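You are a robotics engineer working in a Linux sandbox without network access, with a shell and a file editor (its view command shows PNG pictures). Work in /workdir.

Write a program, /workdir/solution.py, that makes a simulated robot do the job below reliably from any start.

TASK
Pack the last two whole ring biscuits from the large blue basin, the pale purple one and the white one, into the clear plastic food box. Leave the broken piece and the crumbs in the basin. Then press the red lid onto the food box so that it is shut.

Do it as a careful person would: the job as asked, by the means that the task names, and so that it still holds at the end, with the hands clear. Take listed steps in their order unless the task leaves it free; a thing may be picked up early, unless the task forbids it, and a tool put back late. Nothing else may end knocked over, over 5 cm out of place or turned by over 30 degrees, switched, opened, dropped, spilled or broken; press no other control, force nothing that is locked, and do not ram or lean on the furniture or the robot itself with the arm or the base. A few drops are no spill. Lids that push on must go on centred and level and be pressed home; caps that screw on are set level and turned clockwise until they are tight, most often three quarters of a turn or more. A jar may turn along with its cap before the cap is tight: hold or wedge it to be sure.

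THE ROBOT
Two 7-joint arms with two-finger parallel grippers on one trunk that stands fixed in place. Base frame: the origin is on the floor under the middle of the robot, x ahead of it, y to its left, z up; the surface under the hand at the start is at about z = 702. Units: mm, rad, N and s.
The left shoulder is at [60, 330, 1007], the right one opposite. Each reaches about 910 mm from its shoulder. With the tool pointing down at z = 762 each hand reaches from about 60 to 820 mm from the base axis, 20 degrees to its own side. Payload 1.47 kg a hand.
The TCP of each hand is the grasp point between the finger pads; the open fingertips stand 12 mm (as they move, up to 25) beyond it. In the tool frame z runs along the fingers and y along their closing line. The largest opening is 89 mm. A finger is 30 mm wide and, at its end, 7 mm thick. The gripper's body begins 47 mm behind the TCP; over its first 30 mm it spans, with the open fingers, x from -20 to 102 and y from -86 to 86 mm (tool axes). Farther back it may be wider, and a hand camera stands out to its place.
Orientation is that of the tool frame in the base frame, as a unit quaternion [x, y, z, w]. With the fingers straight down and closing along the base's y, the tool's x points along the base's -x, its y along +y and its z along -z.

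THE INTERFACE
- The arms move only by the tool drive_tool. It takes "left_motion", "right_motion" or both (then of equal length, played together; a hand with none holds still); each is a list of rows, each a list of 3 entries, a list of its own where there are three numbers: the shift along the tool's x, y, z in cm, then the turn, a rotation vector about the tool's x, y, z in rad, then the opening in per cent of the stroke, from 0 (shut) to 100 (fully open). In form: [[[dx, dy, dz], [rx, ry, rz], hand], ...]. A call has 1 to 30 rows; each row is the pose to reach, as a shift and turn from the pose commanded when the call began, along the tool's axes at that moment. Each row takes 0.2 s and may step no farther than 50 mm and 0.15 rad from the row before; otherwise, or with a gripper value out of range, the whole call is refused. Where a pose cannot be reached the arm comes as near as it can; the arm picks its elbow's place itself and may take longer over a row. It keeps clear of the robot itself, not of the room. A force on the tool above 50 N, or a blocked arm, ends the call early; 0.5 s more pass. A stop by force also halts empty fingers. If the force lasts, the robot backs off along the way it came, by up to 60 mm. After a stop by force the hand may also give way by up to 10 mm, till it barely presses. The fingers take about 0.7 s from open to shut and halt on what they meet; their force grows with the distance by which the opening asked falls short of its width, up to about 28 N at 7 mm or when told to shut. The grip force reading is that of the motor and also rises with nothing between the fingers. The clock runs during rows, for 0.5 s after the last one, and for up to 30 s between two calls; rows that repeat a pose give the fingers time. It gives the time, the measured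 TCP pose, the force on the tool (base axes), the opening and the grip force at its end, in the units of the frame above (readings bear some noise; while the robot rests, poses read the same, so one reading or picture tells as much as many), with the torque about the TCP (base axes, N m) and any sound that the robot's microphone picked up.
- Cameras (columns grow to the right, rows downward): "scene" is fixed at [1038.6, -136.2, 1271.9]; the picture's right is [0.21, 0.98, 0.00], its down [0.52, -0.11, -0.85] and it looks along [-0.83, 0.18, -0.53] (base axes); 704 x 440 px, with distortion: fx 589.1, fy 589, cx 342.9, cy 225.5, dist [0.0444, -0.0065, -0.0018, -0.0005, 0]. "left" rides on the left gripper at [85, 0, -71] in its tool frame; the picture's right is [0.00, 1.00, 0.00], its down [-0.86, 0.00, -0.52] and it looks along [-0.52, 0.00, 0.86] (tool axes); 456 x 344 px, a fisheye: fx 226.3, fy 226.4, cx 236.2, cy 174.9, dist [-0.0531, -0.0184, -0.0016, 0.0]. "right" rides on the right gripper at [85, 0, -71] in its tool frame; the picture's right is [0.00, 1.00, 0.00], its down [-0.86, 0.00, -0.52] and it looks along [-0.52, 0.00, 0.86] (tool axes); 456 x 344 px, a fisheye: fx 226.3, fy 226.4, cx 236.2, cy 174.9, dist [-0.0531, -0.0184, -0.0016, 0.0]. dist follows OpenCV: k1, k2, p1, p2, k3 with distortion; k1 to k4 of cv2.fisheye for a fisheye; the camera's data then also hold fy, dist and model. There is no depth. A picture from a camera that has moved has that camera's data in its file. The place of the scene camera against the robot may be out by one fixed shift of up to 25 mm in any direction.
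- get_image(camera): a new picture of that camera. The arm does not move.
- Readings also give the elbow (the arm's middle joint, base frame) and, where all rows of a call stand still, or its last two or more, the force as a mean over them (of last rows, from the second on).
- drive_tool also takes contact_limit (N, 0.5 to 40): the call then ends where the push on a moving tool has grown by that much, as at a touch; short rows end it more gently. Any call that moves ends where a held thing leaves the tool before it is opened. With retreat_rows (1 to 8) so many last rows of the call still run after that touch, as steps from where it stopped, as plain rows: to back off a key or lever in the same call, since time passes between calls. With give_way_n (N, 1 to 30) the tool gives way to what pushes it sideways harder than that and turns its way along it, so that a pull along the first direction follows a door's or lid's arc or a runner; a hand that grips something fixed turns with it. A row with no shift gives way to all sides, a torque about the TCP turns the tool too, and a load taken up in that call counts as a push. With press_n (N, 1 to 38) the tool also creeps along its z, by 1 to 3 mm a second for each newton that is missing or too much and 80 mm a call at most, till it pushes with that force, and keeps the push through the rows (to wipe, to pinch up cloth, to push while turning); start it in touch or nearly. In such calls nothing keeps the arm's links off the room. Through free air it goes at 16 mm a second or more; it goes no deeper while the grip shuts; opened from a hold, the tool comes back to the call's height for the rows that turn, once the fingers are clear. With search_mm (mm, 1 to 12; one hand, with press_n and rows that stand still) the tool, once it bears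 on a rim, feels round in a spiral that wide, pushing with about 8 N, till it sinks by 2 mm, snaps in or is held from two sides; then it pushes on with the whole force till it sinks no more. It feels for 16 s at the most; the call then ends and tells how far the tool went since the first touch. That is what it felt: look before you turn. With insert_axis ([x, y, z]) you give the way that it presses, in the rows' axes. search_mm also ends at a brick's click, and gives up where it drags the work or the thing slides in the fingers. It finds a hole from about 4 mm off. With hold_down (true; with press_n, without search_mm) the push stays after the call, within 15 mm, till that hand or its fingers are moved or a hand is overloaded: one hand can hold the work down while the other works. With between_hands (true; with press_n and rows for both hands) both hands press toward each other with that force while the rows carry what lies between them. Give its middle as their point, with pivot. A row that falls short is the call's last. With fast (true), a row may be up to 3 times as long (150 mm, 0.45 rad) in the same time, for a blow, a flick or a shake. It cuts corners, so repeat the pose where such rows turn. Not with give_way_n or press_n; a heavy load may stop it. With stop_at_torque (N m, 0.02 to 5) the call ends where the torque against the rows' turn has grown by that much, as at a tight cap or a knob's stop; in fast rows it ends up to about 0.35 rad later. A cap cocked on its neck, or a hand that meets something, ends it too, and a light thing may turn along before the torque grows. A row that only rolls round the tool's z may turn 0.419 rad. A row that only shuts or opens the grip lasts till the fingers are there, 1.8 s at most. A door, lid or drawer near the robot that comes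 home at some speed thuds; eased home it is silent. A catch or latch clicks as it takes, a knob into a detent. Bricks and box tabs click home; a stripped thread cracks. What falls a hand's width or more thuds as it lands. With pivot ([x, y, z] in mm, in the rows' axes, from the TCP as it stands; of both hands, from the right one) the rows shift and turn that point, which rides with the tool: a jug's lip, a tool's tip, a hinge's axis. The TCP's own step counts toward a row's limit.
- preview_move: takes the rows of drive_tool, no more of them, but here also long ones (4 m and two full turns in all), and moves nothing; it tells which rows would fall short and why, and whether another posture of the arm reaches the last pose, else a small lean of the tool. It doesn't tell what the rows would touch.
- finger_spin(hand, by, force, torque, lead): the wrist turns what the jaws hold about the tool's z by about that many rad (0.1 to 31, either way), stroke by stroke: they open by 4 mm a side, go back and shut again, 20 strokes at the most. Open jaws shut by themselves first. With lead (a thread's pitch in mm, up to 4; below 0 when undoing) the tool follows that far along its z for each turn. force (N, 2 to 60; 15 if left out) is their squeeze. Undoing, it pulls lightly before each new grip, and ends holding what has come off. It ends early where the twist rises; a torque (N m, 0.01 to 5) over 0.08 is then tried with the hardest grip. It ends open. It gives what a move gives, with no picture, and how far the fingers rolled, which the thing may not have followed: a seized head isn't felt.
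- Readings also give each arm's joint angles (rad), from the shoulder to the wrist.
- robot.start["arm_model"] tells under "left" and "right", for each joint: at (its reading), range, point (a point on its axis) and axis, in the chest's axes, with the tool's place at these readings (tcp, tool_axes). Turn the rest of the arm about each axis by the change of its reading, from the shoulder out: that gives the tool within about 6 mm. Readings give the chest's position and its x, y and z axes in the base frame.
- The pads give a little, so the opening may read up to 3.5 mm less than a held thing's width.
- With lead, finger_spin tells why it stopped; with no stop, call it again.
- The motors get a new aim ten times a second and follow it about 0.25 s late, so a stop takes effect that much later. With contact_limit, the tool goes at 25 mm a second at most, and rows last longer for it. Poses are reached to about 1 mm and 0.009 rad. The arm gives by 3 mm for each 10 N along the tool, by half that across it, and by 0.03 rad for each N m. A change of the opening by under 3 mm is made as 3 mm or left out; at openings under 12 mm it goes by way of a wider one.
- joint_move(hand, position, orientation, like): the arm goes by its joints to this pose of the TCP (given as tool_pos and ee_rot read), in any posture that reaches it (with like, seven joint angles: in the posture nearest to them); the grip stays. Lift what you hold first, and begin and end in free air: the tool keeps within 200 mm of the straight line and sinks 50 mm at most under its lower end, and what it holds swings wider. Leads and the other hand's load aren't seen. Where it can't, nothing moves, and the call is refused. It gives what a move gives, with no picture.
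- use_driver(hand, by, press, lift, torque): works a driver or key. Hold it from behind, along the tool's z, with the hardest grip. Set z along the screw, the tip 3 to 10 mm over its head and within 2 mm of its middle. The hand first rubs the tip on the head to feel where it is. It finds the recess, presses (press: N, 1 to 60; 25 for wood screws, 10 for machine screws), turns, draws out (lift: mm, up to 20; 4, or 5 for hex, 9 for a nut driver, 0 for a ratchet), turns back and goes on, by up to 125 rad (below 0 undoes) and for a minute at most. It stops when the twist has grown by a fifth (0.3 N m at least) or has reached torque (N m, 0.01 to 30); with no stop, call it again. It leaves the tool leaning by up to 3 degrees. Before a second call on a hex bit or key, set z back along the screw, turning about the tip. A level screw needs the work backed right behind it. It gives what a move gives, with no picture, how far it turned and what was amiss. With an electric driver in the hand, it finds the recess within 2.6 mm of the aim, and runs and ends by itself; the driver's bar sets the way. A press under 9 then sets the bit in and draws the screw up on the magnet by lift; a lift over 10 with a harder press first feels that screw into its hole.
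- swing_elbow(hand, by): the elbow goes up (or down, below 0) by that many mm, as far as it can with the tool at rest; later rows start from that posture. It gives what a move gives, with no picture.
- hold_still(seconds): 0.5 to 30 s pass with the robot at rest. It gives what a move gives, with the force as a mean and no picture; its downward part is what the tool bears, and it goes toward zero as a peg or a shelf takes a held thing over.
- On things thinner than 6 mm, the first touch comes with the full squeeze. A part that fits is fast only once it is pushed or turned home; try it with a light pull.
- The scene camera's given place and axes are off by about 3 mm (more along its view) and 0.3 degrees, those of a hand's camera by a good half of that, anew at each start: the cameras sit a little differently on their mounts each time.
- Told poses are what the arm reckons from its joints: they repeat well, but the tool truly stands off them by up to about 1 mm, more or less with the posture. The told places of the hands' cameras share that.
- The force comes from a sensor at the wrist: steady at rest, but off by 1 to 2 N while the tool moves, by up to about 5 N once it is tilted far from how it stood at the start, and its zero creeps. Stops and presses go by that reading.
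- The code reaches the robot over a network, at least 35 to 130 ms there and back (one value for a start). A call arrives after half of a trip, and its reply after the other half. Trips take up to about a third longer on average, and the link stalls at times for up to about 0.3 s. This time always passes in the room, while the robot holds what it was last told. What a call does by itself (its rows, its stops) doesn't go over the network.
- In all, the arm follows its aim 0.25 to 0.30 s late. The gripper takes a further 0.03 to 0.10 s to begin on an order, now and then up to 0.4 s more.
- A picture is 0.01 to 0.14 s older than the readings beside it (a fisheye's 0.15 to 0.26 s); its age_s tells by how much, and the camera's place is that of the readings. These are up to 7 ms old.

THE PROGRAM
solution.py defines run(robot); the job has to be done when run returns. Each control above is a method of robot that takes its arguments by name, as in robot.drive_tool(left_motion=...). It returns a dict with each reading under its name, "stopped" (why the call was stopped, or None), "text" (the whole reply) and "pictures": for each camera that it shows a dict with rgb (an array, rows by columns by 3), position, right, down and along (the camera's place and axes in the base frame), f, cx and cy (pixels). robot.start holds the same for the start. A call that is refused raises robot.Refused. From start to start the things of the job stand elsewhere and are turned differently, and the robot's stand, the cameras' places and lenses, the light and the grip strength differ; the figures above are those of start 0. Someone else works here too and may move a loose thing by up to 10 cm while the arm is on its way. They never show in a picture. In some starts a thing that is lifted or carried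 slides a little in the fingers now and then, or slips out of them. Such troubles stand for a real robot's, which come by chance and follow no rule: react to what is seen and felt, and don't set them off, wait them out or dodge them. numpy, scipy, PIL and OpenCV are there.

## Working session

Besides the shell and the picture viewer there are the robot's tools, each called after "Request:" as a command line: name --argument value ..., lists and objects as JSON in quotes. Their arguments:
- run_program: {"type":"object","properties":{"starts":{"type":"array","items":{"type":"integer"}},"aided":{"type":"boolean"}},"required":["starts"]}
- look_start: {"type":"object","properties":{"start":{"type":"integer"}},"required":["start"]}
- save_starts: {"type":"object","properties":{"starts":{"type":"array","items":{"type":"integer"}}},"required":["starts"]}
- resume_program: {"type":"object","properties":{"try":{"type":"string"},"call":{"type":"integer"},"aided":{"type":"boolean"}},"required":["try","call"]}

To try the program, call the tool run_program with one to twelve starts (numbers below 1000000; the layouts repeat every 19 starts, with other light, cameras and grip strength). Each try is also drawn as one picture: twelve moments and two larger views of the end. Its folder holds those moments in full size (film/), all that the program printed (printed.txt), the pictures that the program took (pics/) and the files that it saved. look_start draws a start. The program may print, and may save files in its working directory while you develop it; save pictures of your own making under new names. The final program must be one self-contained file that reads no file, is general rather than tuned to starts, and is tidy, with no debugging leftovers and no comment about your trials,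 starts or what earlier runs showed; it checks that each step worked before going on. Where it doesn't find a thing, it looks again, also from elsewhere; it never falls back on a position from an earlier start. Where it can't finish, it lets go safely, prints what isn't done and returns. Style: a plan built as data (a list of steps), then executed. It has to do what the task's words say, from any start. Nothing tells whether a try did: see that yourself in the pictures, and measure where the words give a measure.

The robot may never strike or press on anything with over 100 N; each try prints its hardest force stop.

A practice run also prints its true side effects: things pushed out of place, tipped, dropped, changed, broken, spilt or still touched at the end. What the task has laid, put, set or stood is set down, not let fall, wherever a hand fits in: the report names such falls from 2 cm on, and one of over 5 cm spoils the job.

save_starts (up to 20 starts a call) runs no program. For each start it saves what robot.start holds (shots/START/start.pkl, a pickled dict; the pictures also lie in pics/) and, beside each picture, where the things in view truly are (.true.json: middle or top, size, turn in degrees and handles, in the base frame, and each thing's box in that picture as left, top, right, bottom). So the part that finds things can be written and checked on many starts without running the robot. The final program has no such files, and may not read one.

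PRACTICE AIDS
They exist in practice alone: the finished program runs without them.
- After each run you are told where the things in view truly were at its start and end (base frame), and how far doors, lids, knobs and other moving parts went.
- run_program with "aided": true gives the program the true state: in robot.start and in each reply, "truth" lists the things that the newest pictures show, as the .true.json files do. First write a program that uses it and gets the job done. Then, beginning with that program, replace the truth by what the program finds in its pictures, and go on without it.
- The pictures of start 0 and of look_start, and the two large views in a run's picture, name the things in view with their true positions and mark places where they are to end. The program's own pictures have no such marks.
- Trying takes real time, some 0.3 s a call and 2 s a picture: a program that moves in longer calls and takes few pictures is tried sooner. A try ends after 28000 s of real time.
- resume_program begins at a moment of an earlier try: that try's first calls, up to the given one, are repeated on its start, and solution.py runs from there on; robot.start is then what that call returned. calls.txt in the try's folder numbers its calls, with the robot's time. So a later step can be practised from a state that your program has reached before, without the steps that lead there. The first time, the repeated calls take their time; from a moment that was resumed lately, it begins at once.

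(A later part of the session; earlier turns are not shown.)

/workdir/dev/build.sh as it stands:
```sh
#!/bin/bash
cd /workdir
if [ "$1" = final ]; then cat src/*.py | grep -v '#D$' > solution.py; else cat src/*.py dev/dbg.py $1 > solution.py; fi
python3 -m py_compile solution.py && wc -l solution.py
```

```bash
cd /workdir && for s in 5013 5020 5022; do echo "== $s"; awk '$1>=105' runs/053_start$s/log.txt | cut -c1-170 | head -50; done; grep -n '#D$' src/*.py | cut -c1-170
```

```text
== 5013
105 box [509.9 -47.4 762.9] yaw 25.9 tilt 0.0 s0.99 v1.00  
109 lid [550.4 -230.0 729.2] yaw -89.9 tilt 1.0 s0.99 v0.85  
113 pinch [-1.8] [12.7] [28.4]
114 STOP stopped in row 6 (right hand): the held thing left the tool; the commanded pose is now the
114 TROUBLE stopped in row 6 (right hand): the held thing left the tool; the commanded pose is now the measured one
114 STEP lay the lid on the box [193.0]
123 lid [544.1 -229.4 729.1] yaw 89.4 tilt 0.3 s1.00 v0.90  
126 box [509.9 -47.4 762.8] yaw 25.9 tilt 0.0 s0.99 v1.00  
130 lid [544.0 -229.4 728.8] yaw 89.5 tilt 0.2 s1.00 v0.86  
134 pinch [-1.4] [12.7] [27.9]
135 STOP stopped in row 6 (right hand): the held thing left the tool; the commanded pose is now the
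135 TROUBLE stopped in row 6 (right hand): the held thing left the tool; the commanded pose is now the measured one
135 STEP lay the lid on the box [223.1]
144 lid [554.8 -229.9 729.1] yaw 88.1 tilt 0.5 s1.00 v0.90  
147 box [510.2 -47.4 762.9] yaw 26.0 tilt 0.0 s0.98 v1.00  
151 lid [554.2 -230.1 728.6] yaw 88.2 tilt 0.2 s0.99 v0.85  
155 pinch [-1.0] [12.7] [27.7]
158 lid [511.4 -47.2 800.5] yaw 26.0 tilt 1.0 s1.00 v0.72  
161 lid [513.5 -40.8 799.1] yaw 26.0 tilt 4.3 s1.00 v0.72  
164 down [0.2 0.9 -0.5] yaw 0.1 tilt 0.2 
166 lid [510.0 -47.0 771.3] yaw 25.8 tilt 0.6 s1.00 v0.72  
168 STEP press the lid shut [278.3]
174 lid [510.4 -46.7 771.2] yaw 25.6 tilt 0.8 s1.00 v0.91  
177 HEARD snap
177 pressed [513.3 -45.4 788.9] [-6.3 -4.2 25.5]
185 lid [510.9 -46.9 769.5] yaw 25.5 tilt 0.5 s1.00 v0.94  
185 STEP take the hands away [299.4]
== 5020
105 box [537.5 46.3 762.6] yaw -20.0 tilt 0.0 s0.94 v1.00  
109 lid [551.1 -130.5 728.9] yaw -89.9 tilt 1.0 s1.00 v0.87  
113 pinch [-0.4] [12.7] [25.0]
114 STOP stopped in row 19 (right hand): the held thing left the tool; the commanded pose is now th
114 TROUBLE stopped in row 19 (right hand): the held thing left the tool; the commanded pose is now the measured one
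114 STEP lay the lid on the box [193.6]
123 lid [541.2 -25.2 764.4] yaw -47.1 tilt 34.1 s0.93 v0.95  
127 lid [541.6 -25.2 763.5] yaw -47.0 tilt 33.7 s1.00 v0.86  
131 pinch [-1.5] [12.7] [24.9]
134 lid [538.0 45.7 822.9] yaw -20.1 tilt 7.2 s0.99 v0.71  
137 lid [541.2 40.0 799.1] yaw -19.8 tilt 3.7 s1.00 v0.72  
140 down [0.6 0.3 -0.9] yaw 0.2 tilt 0.2 
142 lid [538.3 46.4 770.7] yaw -19.8 tilt 0.5 s0.99 v0.71  
143 HEARD snap
144 STEP press the lid shut [239.5]
150 lid [538.2 47.3 770.7] yaw -19.7 tilt 1.1 s1.00 v0.98  
154 pressed [542.2 50.2 791.0] [-5.7 -4.9 25.7]
162 lid [538.9 47.9 771.0] yaw -19.8 tilt 0.4 s1.00 v0.96  
162 STEP take the hands away [266.9]
== 5022
105 box [432.5 98.2 762.8] yaw -6.2 tilt 0.0 s0.89 v1.00  
109 lid [551.1 -129.9 729.0] yaw -90.2 tilt 1.0 s1.00 v0.87  
113 pinch [-1.1] [12.7] [27.9]
114 STOP stopped in row 5 (right hand): the held thing left the tool; the commanded pose is now the
114 TROUBLE stopped in row 5 (right hand): the held thing left the tool; the commanded pose is now the measured one
114 STEP lay the lid on the box [190.6]
123 lid [547.8 -129.0 729.1] yaw -90.5 tilt 0.4 s1.00 v0.91  
126 box [432.5 97.7 762.7] yaw -6.2 tilt 0.0 s0.91 v1.00  
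130 lid [548.6 -129.0 728.8] yaw -90.5 tilt 0.7 s1.00 v0.86  
134 pinch [-0.6] [12.7] [28.0]
137 lid [432.9 98.4 797.4] yaw -6.3 tilt 1.2 s1.00 v0.72  
140 lid [438.9 101.9 800.6] yaw -6.2 tilt 4.0 s1.00 v0.71  
143 down [-0.1 0.8 0.9] yaw 0.2 tilt 0.3 
145 lid [432.7 97.9 772.2] yaw -5.8 tilt 0.7 s1.00 v0.71  
147 STEP press the lid shut [247.4]
153 lid [431.8 97.4 771.0] yaw -5.6 tilt 0.3 s0.98 v0.98  
157 HEARD snap
157 pressed [434.1 99.3 789.6] [-5.5 -6.1 25.7]
165 lid [433.1 98.1 769.7] yaw -5.6 tilt 0.3 s1.00 v0.97  
165 STEP take the hands away [275.6]
src/60_hand.py:24:        dbg_call(control, arguments, reply)  #D
src/60_hand.py:133:        dbg("pressed", (self.pose.p, self.reading("contact_force")))  #D
src/60_hand.py:151:        dbg_pic(self, picture)  #D
src/70_job.py:97:                dbg("box", fit)  #D
src/70_job.py:117:                dbg("lid", fit)  #D
src/70_job.py:160:        dbg("box", fit)  #D
src/70_job.py:176:            dbg("packed", rings)  #D
src/70_job.py:191:            dbg("rings", rings)  #D
src/70_job.py:222:        dbg("rings", closer)  #D
src/70_job.py:236:            dbg("squeeze", (opening, hand.reading("width"), hand.reading("grip_force")))  #D
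src/70_job.py:252:        dbg("floor", hand.pose.p - grip.p)  #D
src/70_job.py:279:            dbg("box", self.box)  #D
src/70_job.py:287:        dbg("set", (hand.pose.p - goal.p, hand.reading("grip_force")))  #D
src/70_job.py:335:        dbg("lid", fit)  #D
src/70_job.py:347:        dbg("pinch", (sunk, hand.reading("width"), hand.reading("grip_force")))  #D
src/70_job.py:359:        dbg("lid", fit)  #D
src/70_job.py:392:        dbg("down", seat.inverse() @ hand.pose @ self.lid_grip)  #D
src/90_plan.py:26:            dbg("STEP", (step.aim, job.link.readings["time_s"]))  #D
src/90_plan.py:31:            dbg("TROUBLE", str(trouble))  #D
```

```bash
cd /workdir && dev/build.sh final && md5sum solution.py dev/final_v2.py && grep -c -E "dbg|truth|pickle|open\(" solution.py
```

```text
1115 solution.py
b5091b3e0c7aec2f9e0b29ba795c7475  solution.py
b5091b3e0c7aec2f9e0b29ba795c7475  dev/final_v2.py
0
```

Request:
run_program --starts '[7103,7105,7107,7109,7111,7113,7115,7117,7119,7121]'

```text
start 7103: the program ran to its end; ended at 242 s after 145 calls; force stops 0; side effects: none; picture: runs/054_start7103/film.png
truly, at the start (base frame, mm): ring biscuit middle [595.0, 160.0, 712.0], turned -90.0 degrees; food box middle [510.0, -47.0, 732.0], turned 26.0 degrees; ring biscuit middle [535.0, 150.0, 711.0], turned -90.0 degrees; lid middle [550.0, -230.0, 720.0], turned -90.0 degrees; large serving basin middle [550.0, 160.0, 743.0], turned -90.0 degrees; icing crumb middle [486.0, 209.0, 708.0], turned -92.0 degrees; icing crumb middle [481.0, 199.0, 707.0], turned -92.0 degrees; broken biscuit middle [498.0, 192.0, 709.0], turned -92.0 degrees; icing crumb middle [480.0, 188.0, 707.0], turned -92.0 degrees; icing crumb middle [495.0, 165.0, 707.0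], turned -92.0 degrees; taped biscuit carton middle [856.0, 161.0, 822.0], turned -88.0 degrees
truly, at the end (base frame, mm): ring biscuit middle [534.0, -36.0, 713.0], turned -154.0 degrees; food box middle [510.0, -45.0, 732.0], turned 26.0 degrees; ring biscuit middle [489.0, -56.0, 712.0], turned -45.0 degrees; icing crumb middle [486.0, 209.0, 708.0], turned -92.0 degrees; icing crumb middle [481.0, 199.0, 707.0], turned -92.0 degrees; icing crumb middle [480.0, 188.0, 707.0], turned -92.0 degrees; broken biscuit middle [498.0, 192.0, 709.0], turned -92.0 degrees; large serving basin middle [550.0, 160.0, 743.0], turned -90.0 degrees; icing crumb middle [495.0, 165.0, 707.0], turned -92.0 degrees; lid middle [510.0, -45.0, 761.0], turned -154.0 degrees
Done: both ring biscuits are in the food box, and its lid has snapped shut.

start 7105: the program ran to its end; ended at 252 s after 146 calls; force stops 0; side effects: none; picture: runs/054_start7105/film.png
truly, at the start (base frame, mm): ring biscuit middle [595.0, 260.0, 712.0], turned -90.0 degrees; food box middle [452.0, 63.0, 732.0], turned 170.0 degrees; ring biscuit middle [535.0, 250.0, 711.0], turned -90.0 degrees; lid middle [550.0, -130.0, 720.0], turned -90.0 degrees; large serving basin middle [550.0, 260.0, 743.0], turned -90.0 degrees; icing crumb middle [481.0, 299.0, 707.0], turned -92.0 degrees; icing crumb middle [486.0, 309.0, 708.0], turned -92.0 degrees; broken biscuit middle [498.0, 292.0, 709.0], turned -92.0 degrees; icing crumb middle [495.0, 265.0, 707.0], turned -92.0 degrees; icing crumb middle [502.0, 310.0, 708.0], turned -93.0 degrees
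truly, at the end (base frame, mm): ring biscuit middle [479.0, 57.0, 713.0], turned 170.0 degrees; food box middle [455.0, 62.0, 732.0], turned 170.0 degrees; ring biscuit middle [432.0, 64.0, 712.0], turned -90.0 degrees; large serving basin middle [550.0, 260.0, 743.0], turned -90.0 degrees; icing crumb middle [486.0, 309.0, 708.0], turned -92.0 degrees; icing crumb middle [481.0, 299.0, 707.0], turned -92.0 degrees; icing crumb middle [502.0, 310.0, 708.0], turned -93.0 degrees; broken biscuit middle [498.0, 292.0, 709.0], turned -92.0 degrees; icing crumb middle [495.0, 265.0, 707.0], turned -92.0 degrees; lid middle [455.0, 62.0, 761.0], turned -10.0 degrees; tongs middle [525.0, -640.0, 717.0], turned 2.0 degrees
Done: both ring biscuits are in the food box, and its lid has snapped shut.

start 7107: the program ran to its end; ended at 254 s after 146 calls; force stops 0; side effects: none; picture: runs/054_start7107/film.png
truly, at the start (base frame, mm): ring biscuit middle [595.0, 210.0, 712.0], turned -90.0 degrees; food box middle [450.0, 39.0, 732.0], turned -176.0 degrees; ring biscuit middle [535.0, 200.0, 711.0], turned -90.0 degrees; lid middle [550.0, -180.0, 720.0], turned -90.0 degrees; large serving basin middle [550.0, 210.0, 743.0], turned -90.0 degrees; icing crumb middle [495.0, 215.0, 707.0], turned -92.0 degrees; broken biscuit middle [498.0, 242.0, 709.0], turned -92.0 degrees; icing crumb middle [486.0, 259.0, 708.0], turned -92.0 degrees; icing crumb middle [502.0, 260.0, 708.0], turned -93.0 degrees
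truly, at the end (base frame, mm): ring biscuit middle [477.0, 40.0, 713.0], turned -176.0 degrees; food box middle [452.0, 39.0, 732.0], turned -176.0 degrees; ring biscuit middle [429.0, 37.0, 712.0], turned -67.0 degrees; icing crumb middle [486.0, 259.0, 708.0], turned -92.0 degrees; icing crumb middle [502.0, 260.0, 708.0], turned -93.0 degrees; large serving basin middle [550.0, 210.0, 743.0], turned -90.0 degrees; broken biscuit middle [498.0, 242.0, 709.0], turned -92.0 degrees; icing crumb middle [495.0, 215.0, 707.0], turned -92.0 degrees; lid middle [452.0, 39.0, 761.0], turned 4.0 degrees; tongs middle [525.0, -690.0, 717.0], turned 2.0 degrees
Done: both ring biscuits are in the food box, and its lid has snapped shut.

start 7109: the program ran to its end; ended at 261 s after 146 calls; force stops 0; side effects: none; picture: runs/054_start7109/film.png
truly, at the start (base frame, mm): ring biscuit middle [595.0, 260.0, 712.0], turned -90.0 degrees; food box middle [507.0, 22.0, 732.0], turned -4.0 degrees; ring biscuit middle [535.0, 250.0, 711.0], turned -90.0 degrees; lid middle [550.0, -130.0, 720.0], turned -90.0 degrees; large serving basin middle [550.0, 260.0, 743.0], turned -90.0 degrees; icing crumb middle [495.0, 265.0, 707.0], turned -92.0 degrees; broken biscuit middle [498.0, 292.0, 709.0], turned -92.0 degrees; icing crumb middle [486.0, 309.0, 708.0], turned -92.0 degrees; icing crumb middle [502.0, 310.0, 708.0], turned -93.0 degrees; taped biscuit carton middle [856.0, 261.0, 822.0], turned -88.0 degrees
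truly, at the end (base frame, mm): ring biscuit middle [532.0, 16.0, 713.0], turned -177.0 degrees; food box middle [508.0, 20.0, 732.0], turned -4.0 degrees; ring biscuit middle [485.0, 20.0, 712.0], turned -84.0 degrees; large serving basin middle [550.0, 260.0, 743.0], turned -90.0 degrees; icing crumb middle [486.0, 309.0, 708.0], turned -92.0 degrees; icing crumb middle [502.0, 310.0, 708.0], turned -93.0 degrees; broken biscuit middle [498.0, 292.0, 709.0], turned -92.0 degrees; icing crumb middle [495.0, 265.0, 707.0], turned -92.0 degrees; tongs middle [525.0, -640.0, 717.0], turned 2.0 degrees; lid middle [508.0, 20.0, 761.0], turned -4.0 degrees
Done: both ring biscuits are in the food box, and its lid has snapped shut.

start 7111: the program ran to its end; ended at 253 s after 145 calls; force stops 0; side effects: none; picture: runs/054_start7111/film.png
truly, at the start (base frame, mm): ring biscuit middle [595.0, 260.0, 712.0], turned -90.0 degrees; food box middle [548.0, 63.0, 732.0], turned -145.0 degrees; ring biscuit middle [535.0, 250.0, 711.0], turned -90.0 degrees; lid middle [550.0, -130.0, 720.0], turned -90.0 degrees; large serving basin middle [550.0, 260.0, 743.0], turned -90.0 degrees; icing crumb middle [486.0, 309.0, 708.0], turned -92.0 degrees; broken biscuit middle [498.0, 292.0, 709.0], turned -92.0 degrees; icing crumb middle [495.0, 265.0, 707.0], turned -92.0 degrees
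truly, at the end (base frame, mm): ring biscuit middle [570.0, 77.0, 713.0], turned -144.0 degrees; food box middle [548.0, 64.0, 732.0], turned -144.0 degrees; ring biscuit middle [530.0, 49.0, 712.0], turned -43.0 degrees; large serving basin middle [550.0, 260.0, 743.0], turned -90.0 degrees; icing crumb middle [486.0, 309.0, 708.0], turned -92.0 degrees; broken biscuit middle [498.0, 292.0, 709.0], turned -92.0 degrees; icing crumb middle [495.0, 265.0, 707.0], turned -92.0 degrees; tongs middle [525.0, -640.0, 717.0], turned 2.0 degrees; lid middle [548.0, 64.0, 761.0], turned -144.0 degrees
Done: both ring biscuits are in the food box, and its lid has snapped shut.

start 7113: the program ran to its end; ended at 244 s after 146 calls; force stops 0; side effects: none; picture: runs/054_start7113/film.png
truly, at the start (base frame, mm): ring biscuit middle [595.0, 210.0, 712.0], turned -90.0 degrees; food box middle [484.0, 23.0, 732.0], turned -8.0 degrees; ring biscuit middle [535.0, 200.0, 711.0], turned -90.0 degrees; lid middle [550.0, -180.0, 720.0], turned -90.0 degrees; large serving basin middle [550.0, 210.0, 743.0], turned -90.0 degrees; icing crumb middle [480.0, 239.0, 707.0], turned -92.0 degrees; icing crumb middle [481.0, 249.0, 707.0], turned -92.0 degrees; icing crumb middle [495.0, 215.0, 707.0], turned -92.0 degrees; broken biscuit middle [498.0, 242.0, 709.0], turned -92.0 degrees; icing crumb middle [486.0, 260.0, 708.0], turned -92.0 degrees; icing crumb middle [502.0, 260.0, 708.0], turned -93.0 degrees
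truly, at the end (base frame, mm): ring biscuit middle [510.0, 19.0, 713.0], turned -38.0 degrees; food box middle [486.0, 23.0, 732.0], turned -8.0 degrees; ring biscuit middle [463.0, 26.0, 712.0], turned -80.0 degrees; icing crumb middle [486.0, 260.0, 708.0], turned -92.0 degrees; icing crumb middle [502.0, 260.0, 708.0], turned -93.0 degrees; icing crumb middle [481.0, 249.0, 707.0], turned -92.0 degrees; large serving basin middle [550.0, 210.0, 743.0], turned -90.0 degrees; icing crumb middle [480.0, 239.0, 707.0], turned -92.0 degrees; broken biscuit middle [498.0, 242.0, 709.0], turned -92.0 degrees; icing crumb middle [495.0, 215.0, 707.0], turned -92.0 degrees; lid middle [486.0, 23.0, 761.0], turned -8.0 degrees; tongs middle [526.0, -690.0, 717.0], turned 2.0 degrees
Done: both ring biscuits are in the food box, and its lid has snapped shut.

start 7115: the program ran to its end; ended at 252 s after 146 calls; force stops 0; side effects: none; picture: runs/054_start7115/film.png
truly, at the start (base frame, mm): ring biscuit middle [645.0, 260.0, 712.0], turned -90.0 degrees; food box middle [501.0, 99.0, 732.0], turned 2.0 degrees; ring biscuit middle [585.0, 250.0, 711.0], turned -90.0 degrees; lid middle [600.0, -130.0, 720.0], turned -90.0 degrees; large serving basin middle [600.0, 260.0, 743.0], turned -90.0 degrees; broken biscuit middle [548.0, 292.0, 709.0], turned -92.0 degrees; icing crumb middle [545.0, 265.0, 707.0], turned -92.0 degrees; taped biscuit carton middle [906.0, 261.0, 822.0], turned -88.0 degrees
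truly, at the end (base frame, mm): ring biscuit middle [527.0, 98.0, 713.0], turned -33.0 degrees; food box middle [503.0, 99.0, 732.0], turned 2.0 degrees; ring biscuit middle [479.0, 97.0, 712.0], turned -74.0 degrees; icing crumb middle [537.0, 309.0, 708.0], turned -92.0 degrees; broken biscuit middle [548.0, 292.0, 709.0], turned -92.0 degrees; large serving basin middle [600.0, 260.0, 743.0], turned -90.0 degrees; icing crumb middle [545.0, 265.0, 707.0], turned -92.0 degrees; lid middle [503.0, 99.0, 761.0], turned 2.0 degrees; tongs middle [575.0, -640.0, 717.0], turned 2.0 degrees
Done: both ring biscuits are in the food box, and its lid has snapped shut.

start 7117: the program ran to its end; ended at 255 s after 148 calls; force stops 0; side effects: none; picture: runs/054_start7117/film.png
truly, at the start (base frame, mm): ring biscuit middle [645.0, 210.0, 712.0], turned -90.0 degrees; food box middle [528.0, 8.0, 732.0], turned 136.0 degrees; ring biscuit middle [585.0, 200.0, 711.0], turned -90.0 degrees; lid middle [600.0, -180.0, 720.0], turned -90.0 degrees; large serving basin middle [600.0, 210.0, 743.0], turned -90.0 degrees; icing crumb middle [536.0, 260.0, 708.0], turned -92.0 degrees; broken biscuit middle [548.0, 242.0, 709.0], turned -92.0 degrees
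truly, at the end (base frame, mm): ring biscuit middle [547.0, -10.0, 713.0], turned -45.0 degrees; food box middle [529.0, 7.0, 732.0], turned 136.0 degrees; ring biscuit middle [512.0, 24.0, 712.0], turned -124.0 degrees; icing crumb middle [536.0, 260.0, 708.0], turned -92.0 degrees; broken biscuit middle [548.0, 242.0, 709.0], turned -92.0 degrees; large serving basin middle [600.0, 210.0, 743.0], turned -90.0 degrees; lid middle [529.0, 7.0, 761.0], turned -44.0 degrees; tongs middle [576.0, -690.0, 717.0], turned 2.0 degrees
Done: both ring biscuits are in the food box, and its lid has snapped shut.

start 7119: the program ran to its end; ended at 249 s after 146 calls; force stops 0; side effects: none; picture: runs/054_start7119/film.png
truly, at the start (base frame, mm): ring biscuit middle [595.0, 210.0, 712.0], turned -90.0 degrees; food box middle [469.0, -12.0, 732.0], turned 4.0 degrees; ring biscuit middle [535.0, 200.0, 711.0], turned -90.0 degrees; lid middle [550.0, -180.0, 720.0], turned -90.0 degrees; large serving basin middle [550.0, 210.0, 743.0], turned -90.0 degrees; icing crumb middle [480.0, 239.0, 707.0], turned -92.0 degrees; icing crumb middle [495.0, 215.0, 707.0], turned -92.0 degrees; broken biscuit middle [498.0, 242.0, 709.0], turned -92.0 degrees
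truly, at the end (base frame, mm): ring biscuit middle [496.0, -13.0, 713.0], turned -177.0 degrees; food box middle [470.0, -13.0, 732.0], turned 3.0 degrees; ring biscuit middle [447.0, -14.0, 712.0], turned -71.0 degrees; large serving basin middle [550.0, 210.0, 743.0], turned -90.0 degrees; icing crumb middle [480.0, 239.0, 707.0], turned -92.0 degrees; broken biscuit middle [498.0, 242.0, 709.0], turned -92.0 degrees; icing crumb middle [495.0, 215.0, 707.0], turned -92.0 degrees; lid middle [470.0, -13.0, 761.0], turned 3.0 degrees; tongs middle [526.0, -690.0, 717.0], turned 2.0 degrees
Done: both ring biscuits are in the food box, and its lid has snapped shut.

start 7121: the program ran to its end; ended at 253 s after 150 calls; force stops 0; side effects: none; picture: runs/054_start7121/film.png
truly, at the start (base frame, mm): ring biscuit middle [595.0, 260.0, 712.0], turned -90.0 degrees; food box middle [448.0, 59.0, 732.0], turned -40.0 degrees; ring biscuit middle [535.0, 250.0, 711.0], turned -90.0 degrees; large serving basin middle [550.0, 260.0, 743.0], turned -90.0 degrees; broken biscuit middle [498.0, 292.0, 709.0], turned -92.0 degrees; icing crumb middle [486.0, 309.0, 708.0], turned -92.0 degrees; icing crumb middle [495.0, 265.0, 707.0], turned -92.0 degrees; lid middle [550.0, -130.0, 720.0], turned -90.0 degrees; taped biscuit carton middle [856.0, 261.0, 822.0], turned -88.0 degrees; crumpled film bag middle [783.0, 567.0, 710.0], its own corners [[742.0, 513.0, 710.0], [811.0, 506.0, 711.0], [823.0, 616.0, 709.0], [753.0, 623.0, 709.0]], 100% lying open
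truly, at the end (base frame, mm): ring biscuit middle [468.0, 44.0, 713.0], turned -39.0 degrees; food box middle [449.0, 59.0, 732.0], turned -40.0 degrees; ring biscuit middle [429.0, 73.0, 712.0], turned -119.0 degrees; large serving basin middle [550.0, 260.0, 743.0], turned -90.0 degrees; icing crumb middle [486.0, 309.0, 708.0], turned -92.0 degrees; broken biscuit middle [498.0, 292.0, 709.0], turned -92.0 degrees; icing crumb middle [495.0, 265.0, 707.0], turned -92.0 degrees; lid middle [449.0, 59.0, 761.0], turned -40.0 degrees; tongs middle [525.0, -640.0, 717.0], turned 2.0 degrees
Done: both ring biscuits are in the food box, and its lid has snapped shut.
```

View /workdir/runs/054_start7115/film.png

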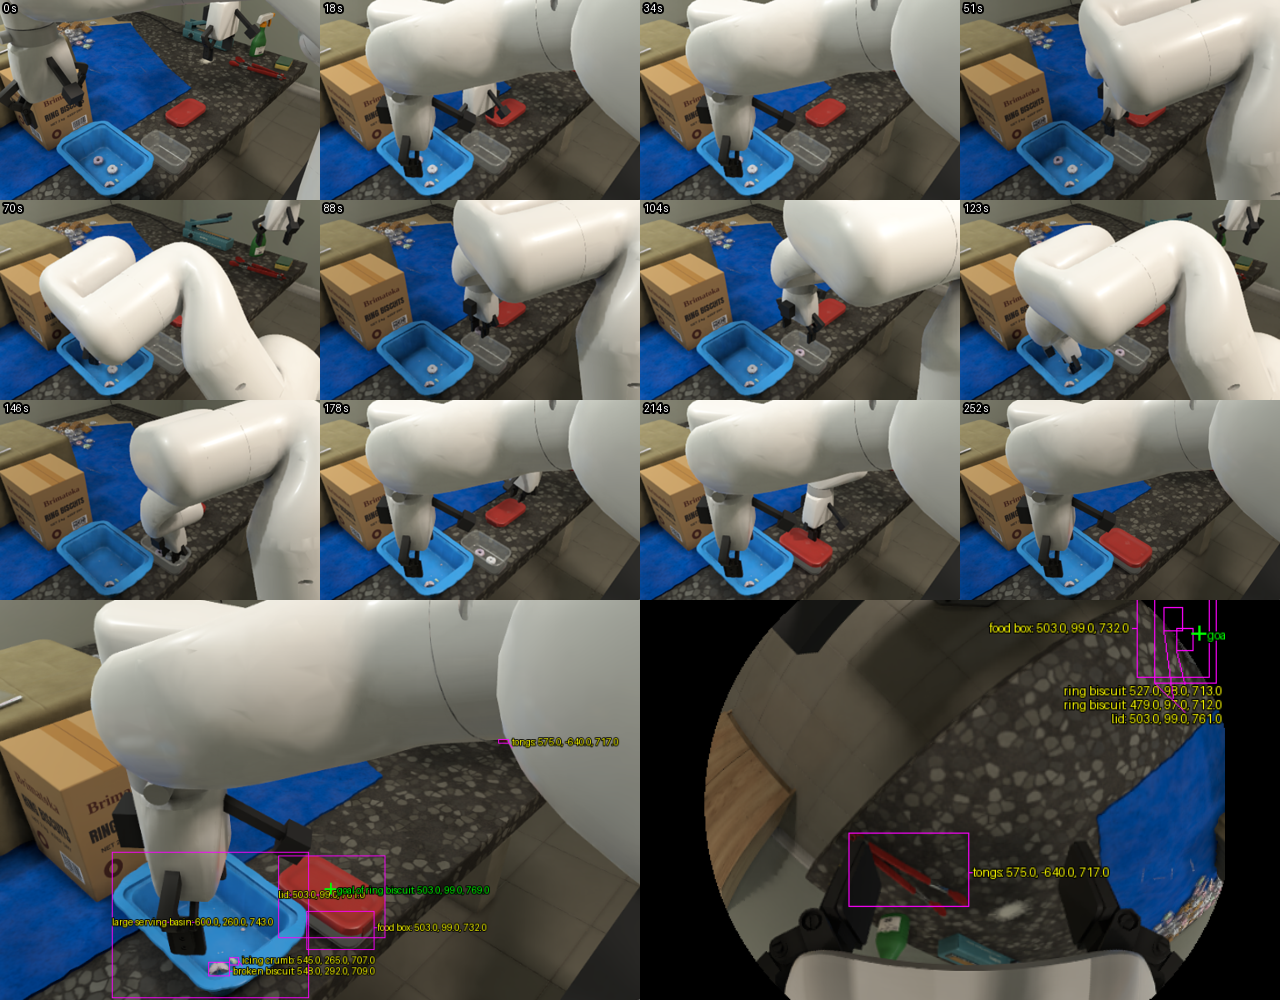

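```bash
cd /workdir && md5sum solution.py runs/054_start7121/solution.py && grep -c Trying runs/05[124]_*/printed.txt | grep -v ':0'; grep -L '^Done' runs/05[124]_*/printed.txt
```

```text
b5091b3e0c7aec2f9e0b29ba795c7475  solution.py
b5091b3e0c7aec2f9e0b29ba795c7475  runs/054_start7121/solution.py
runs/051_start5001/printed.txt:1
runs/052_start5013/printed.txt:2
runs/052_start5020/printed.txt:2
runs/052_start5022/printed.txt:2
```

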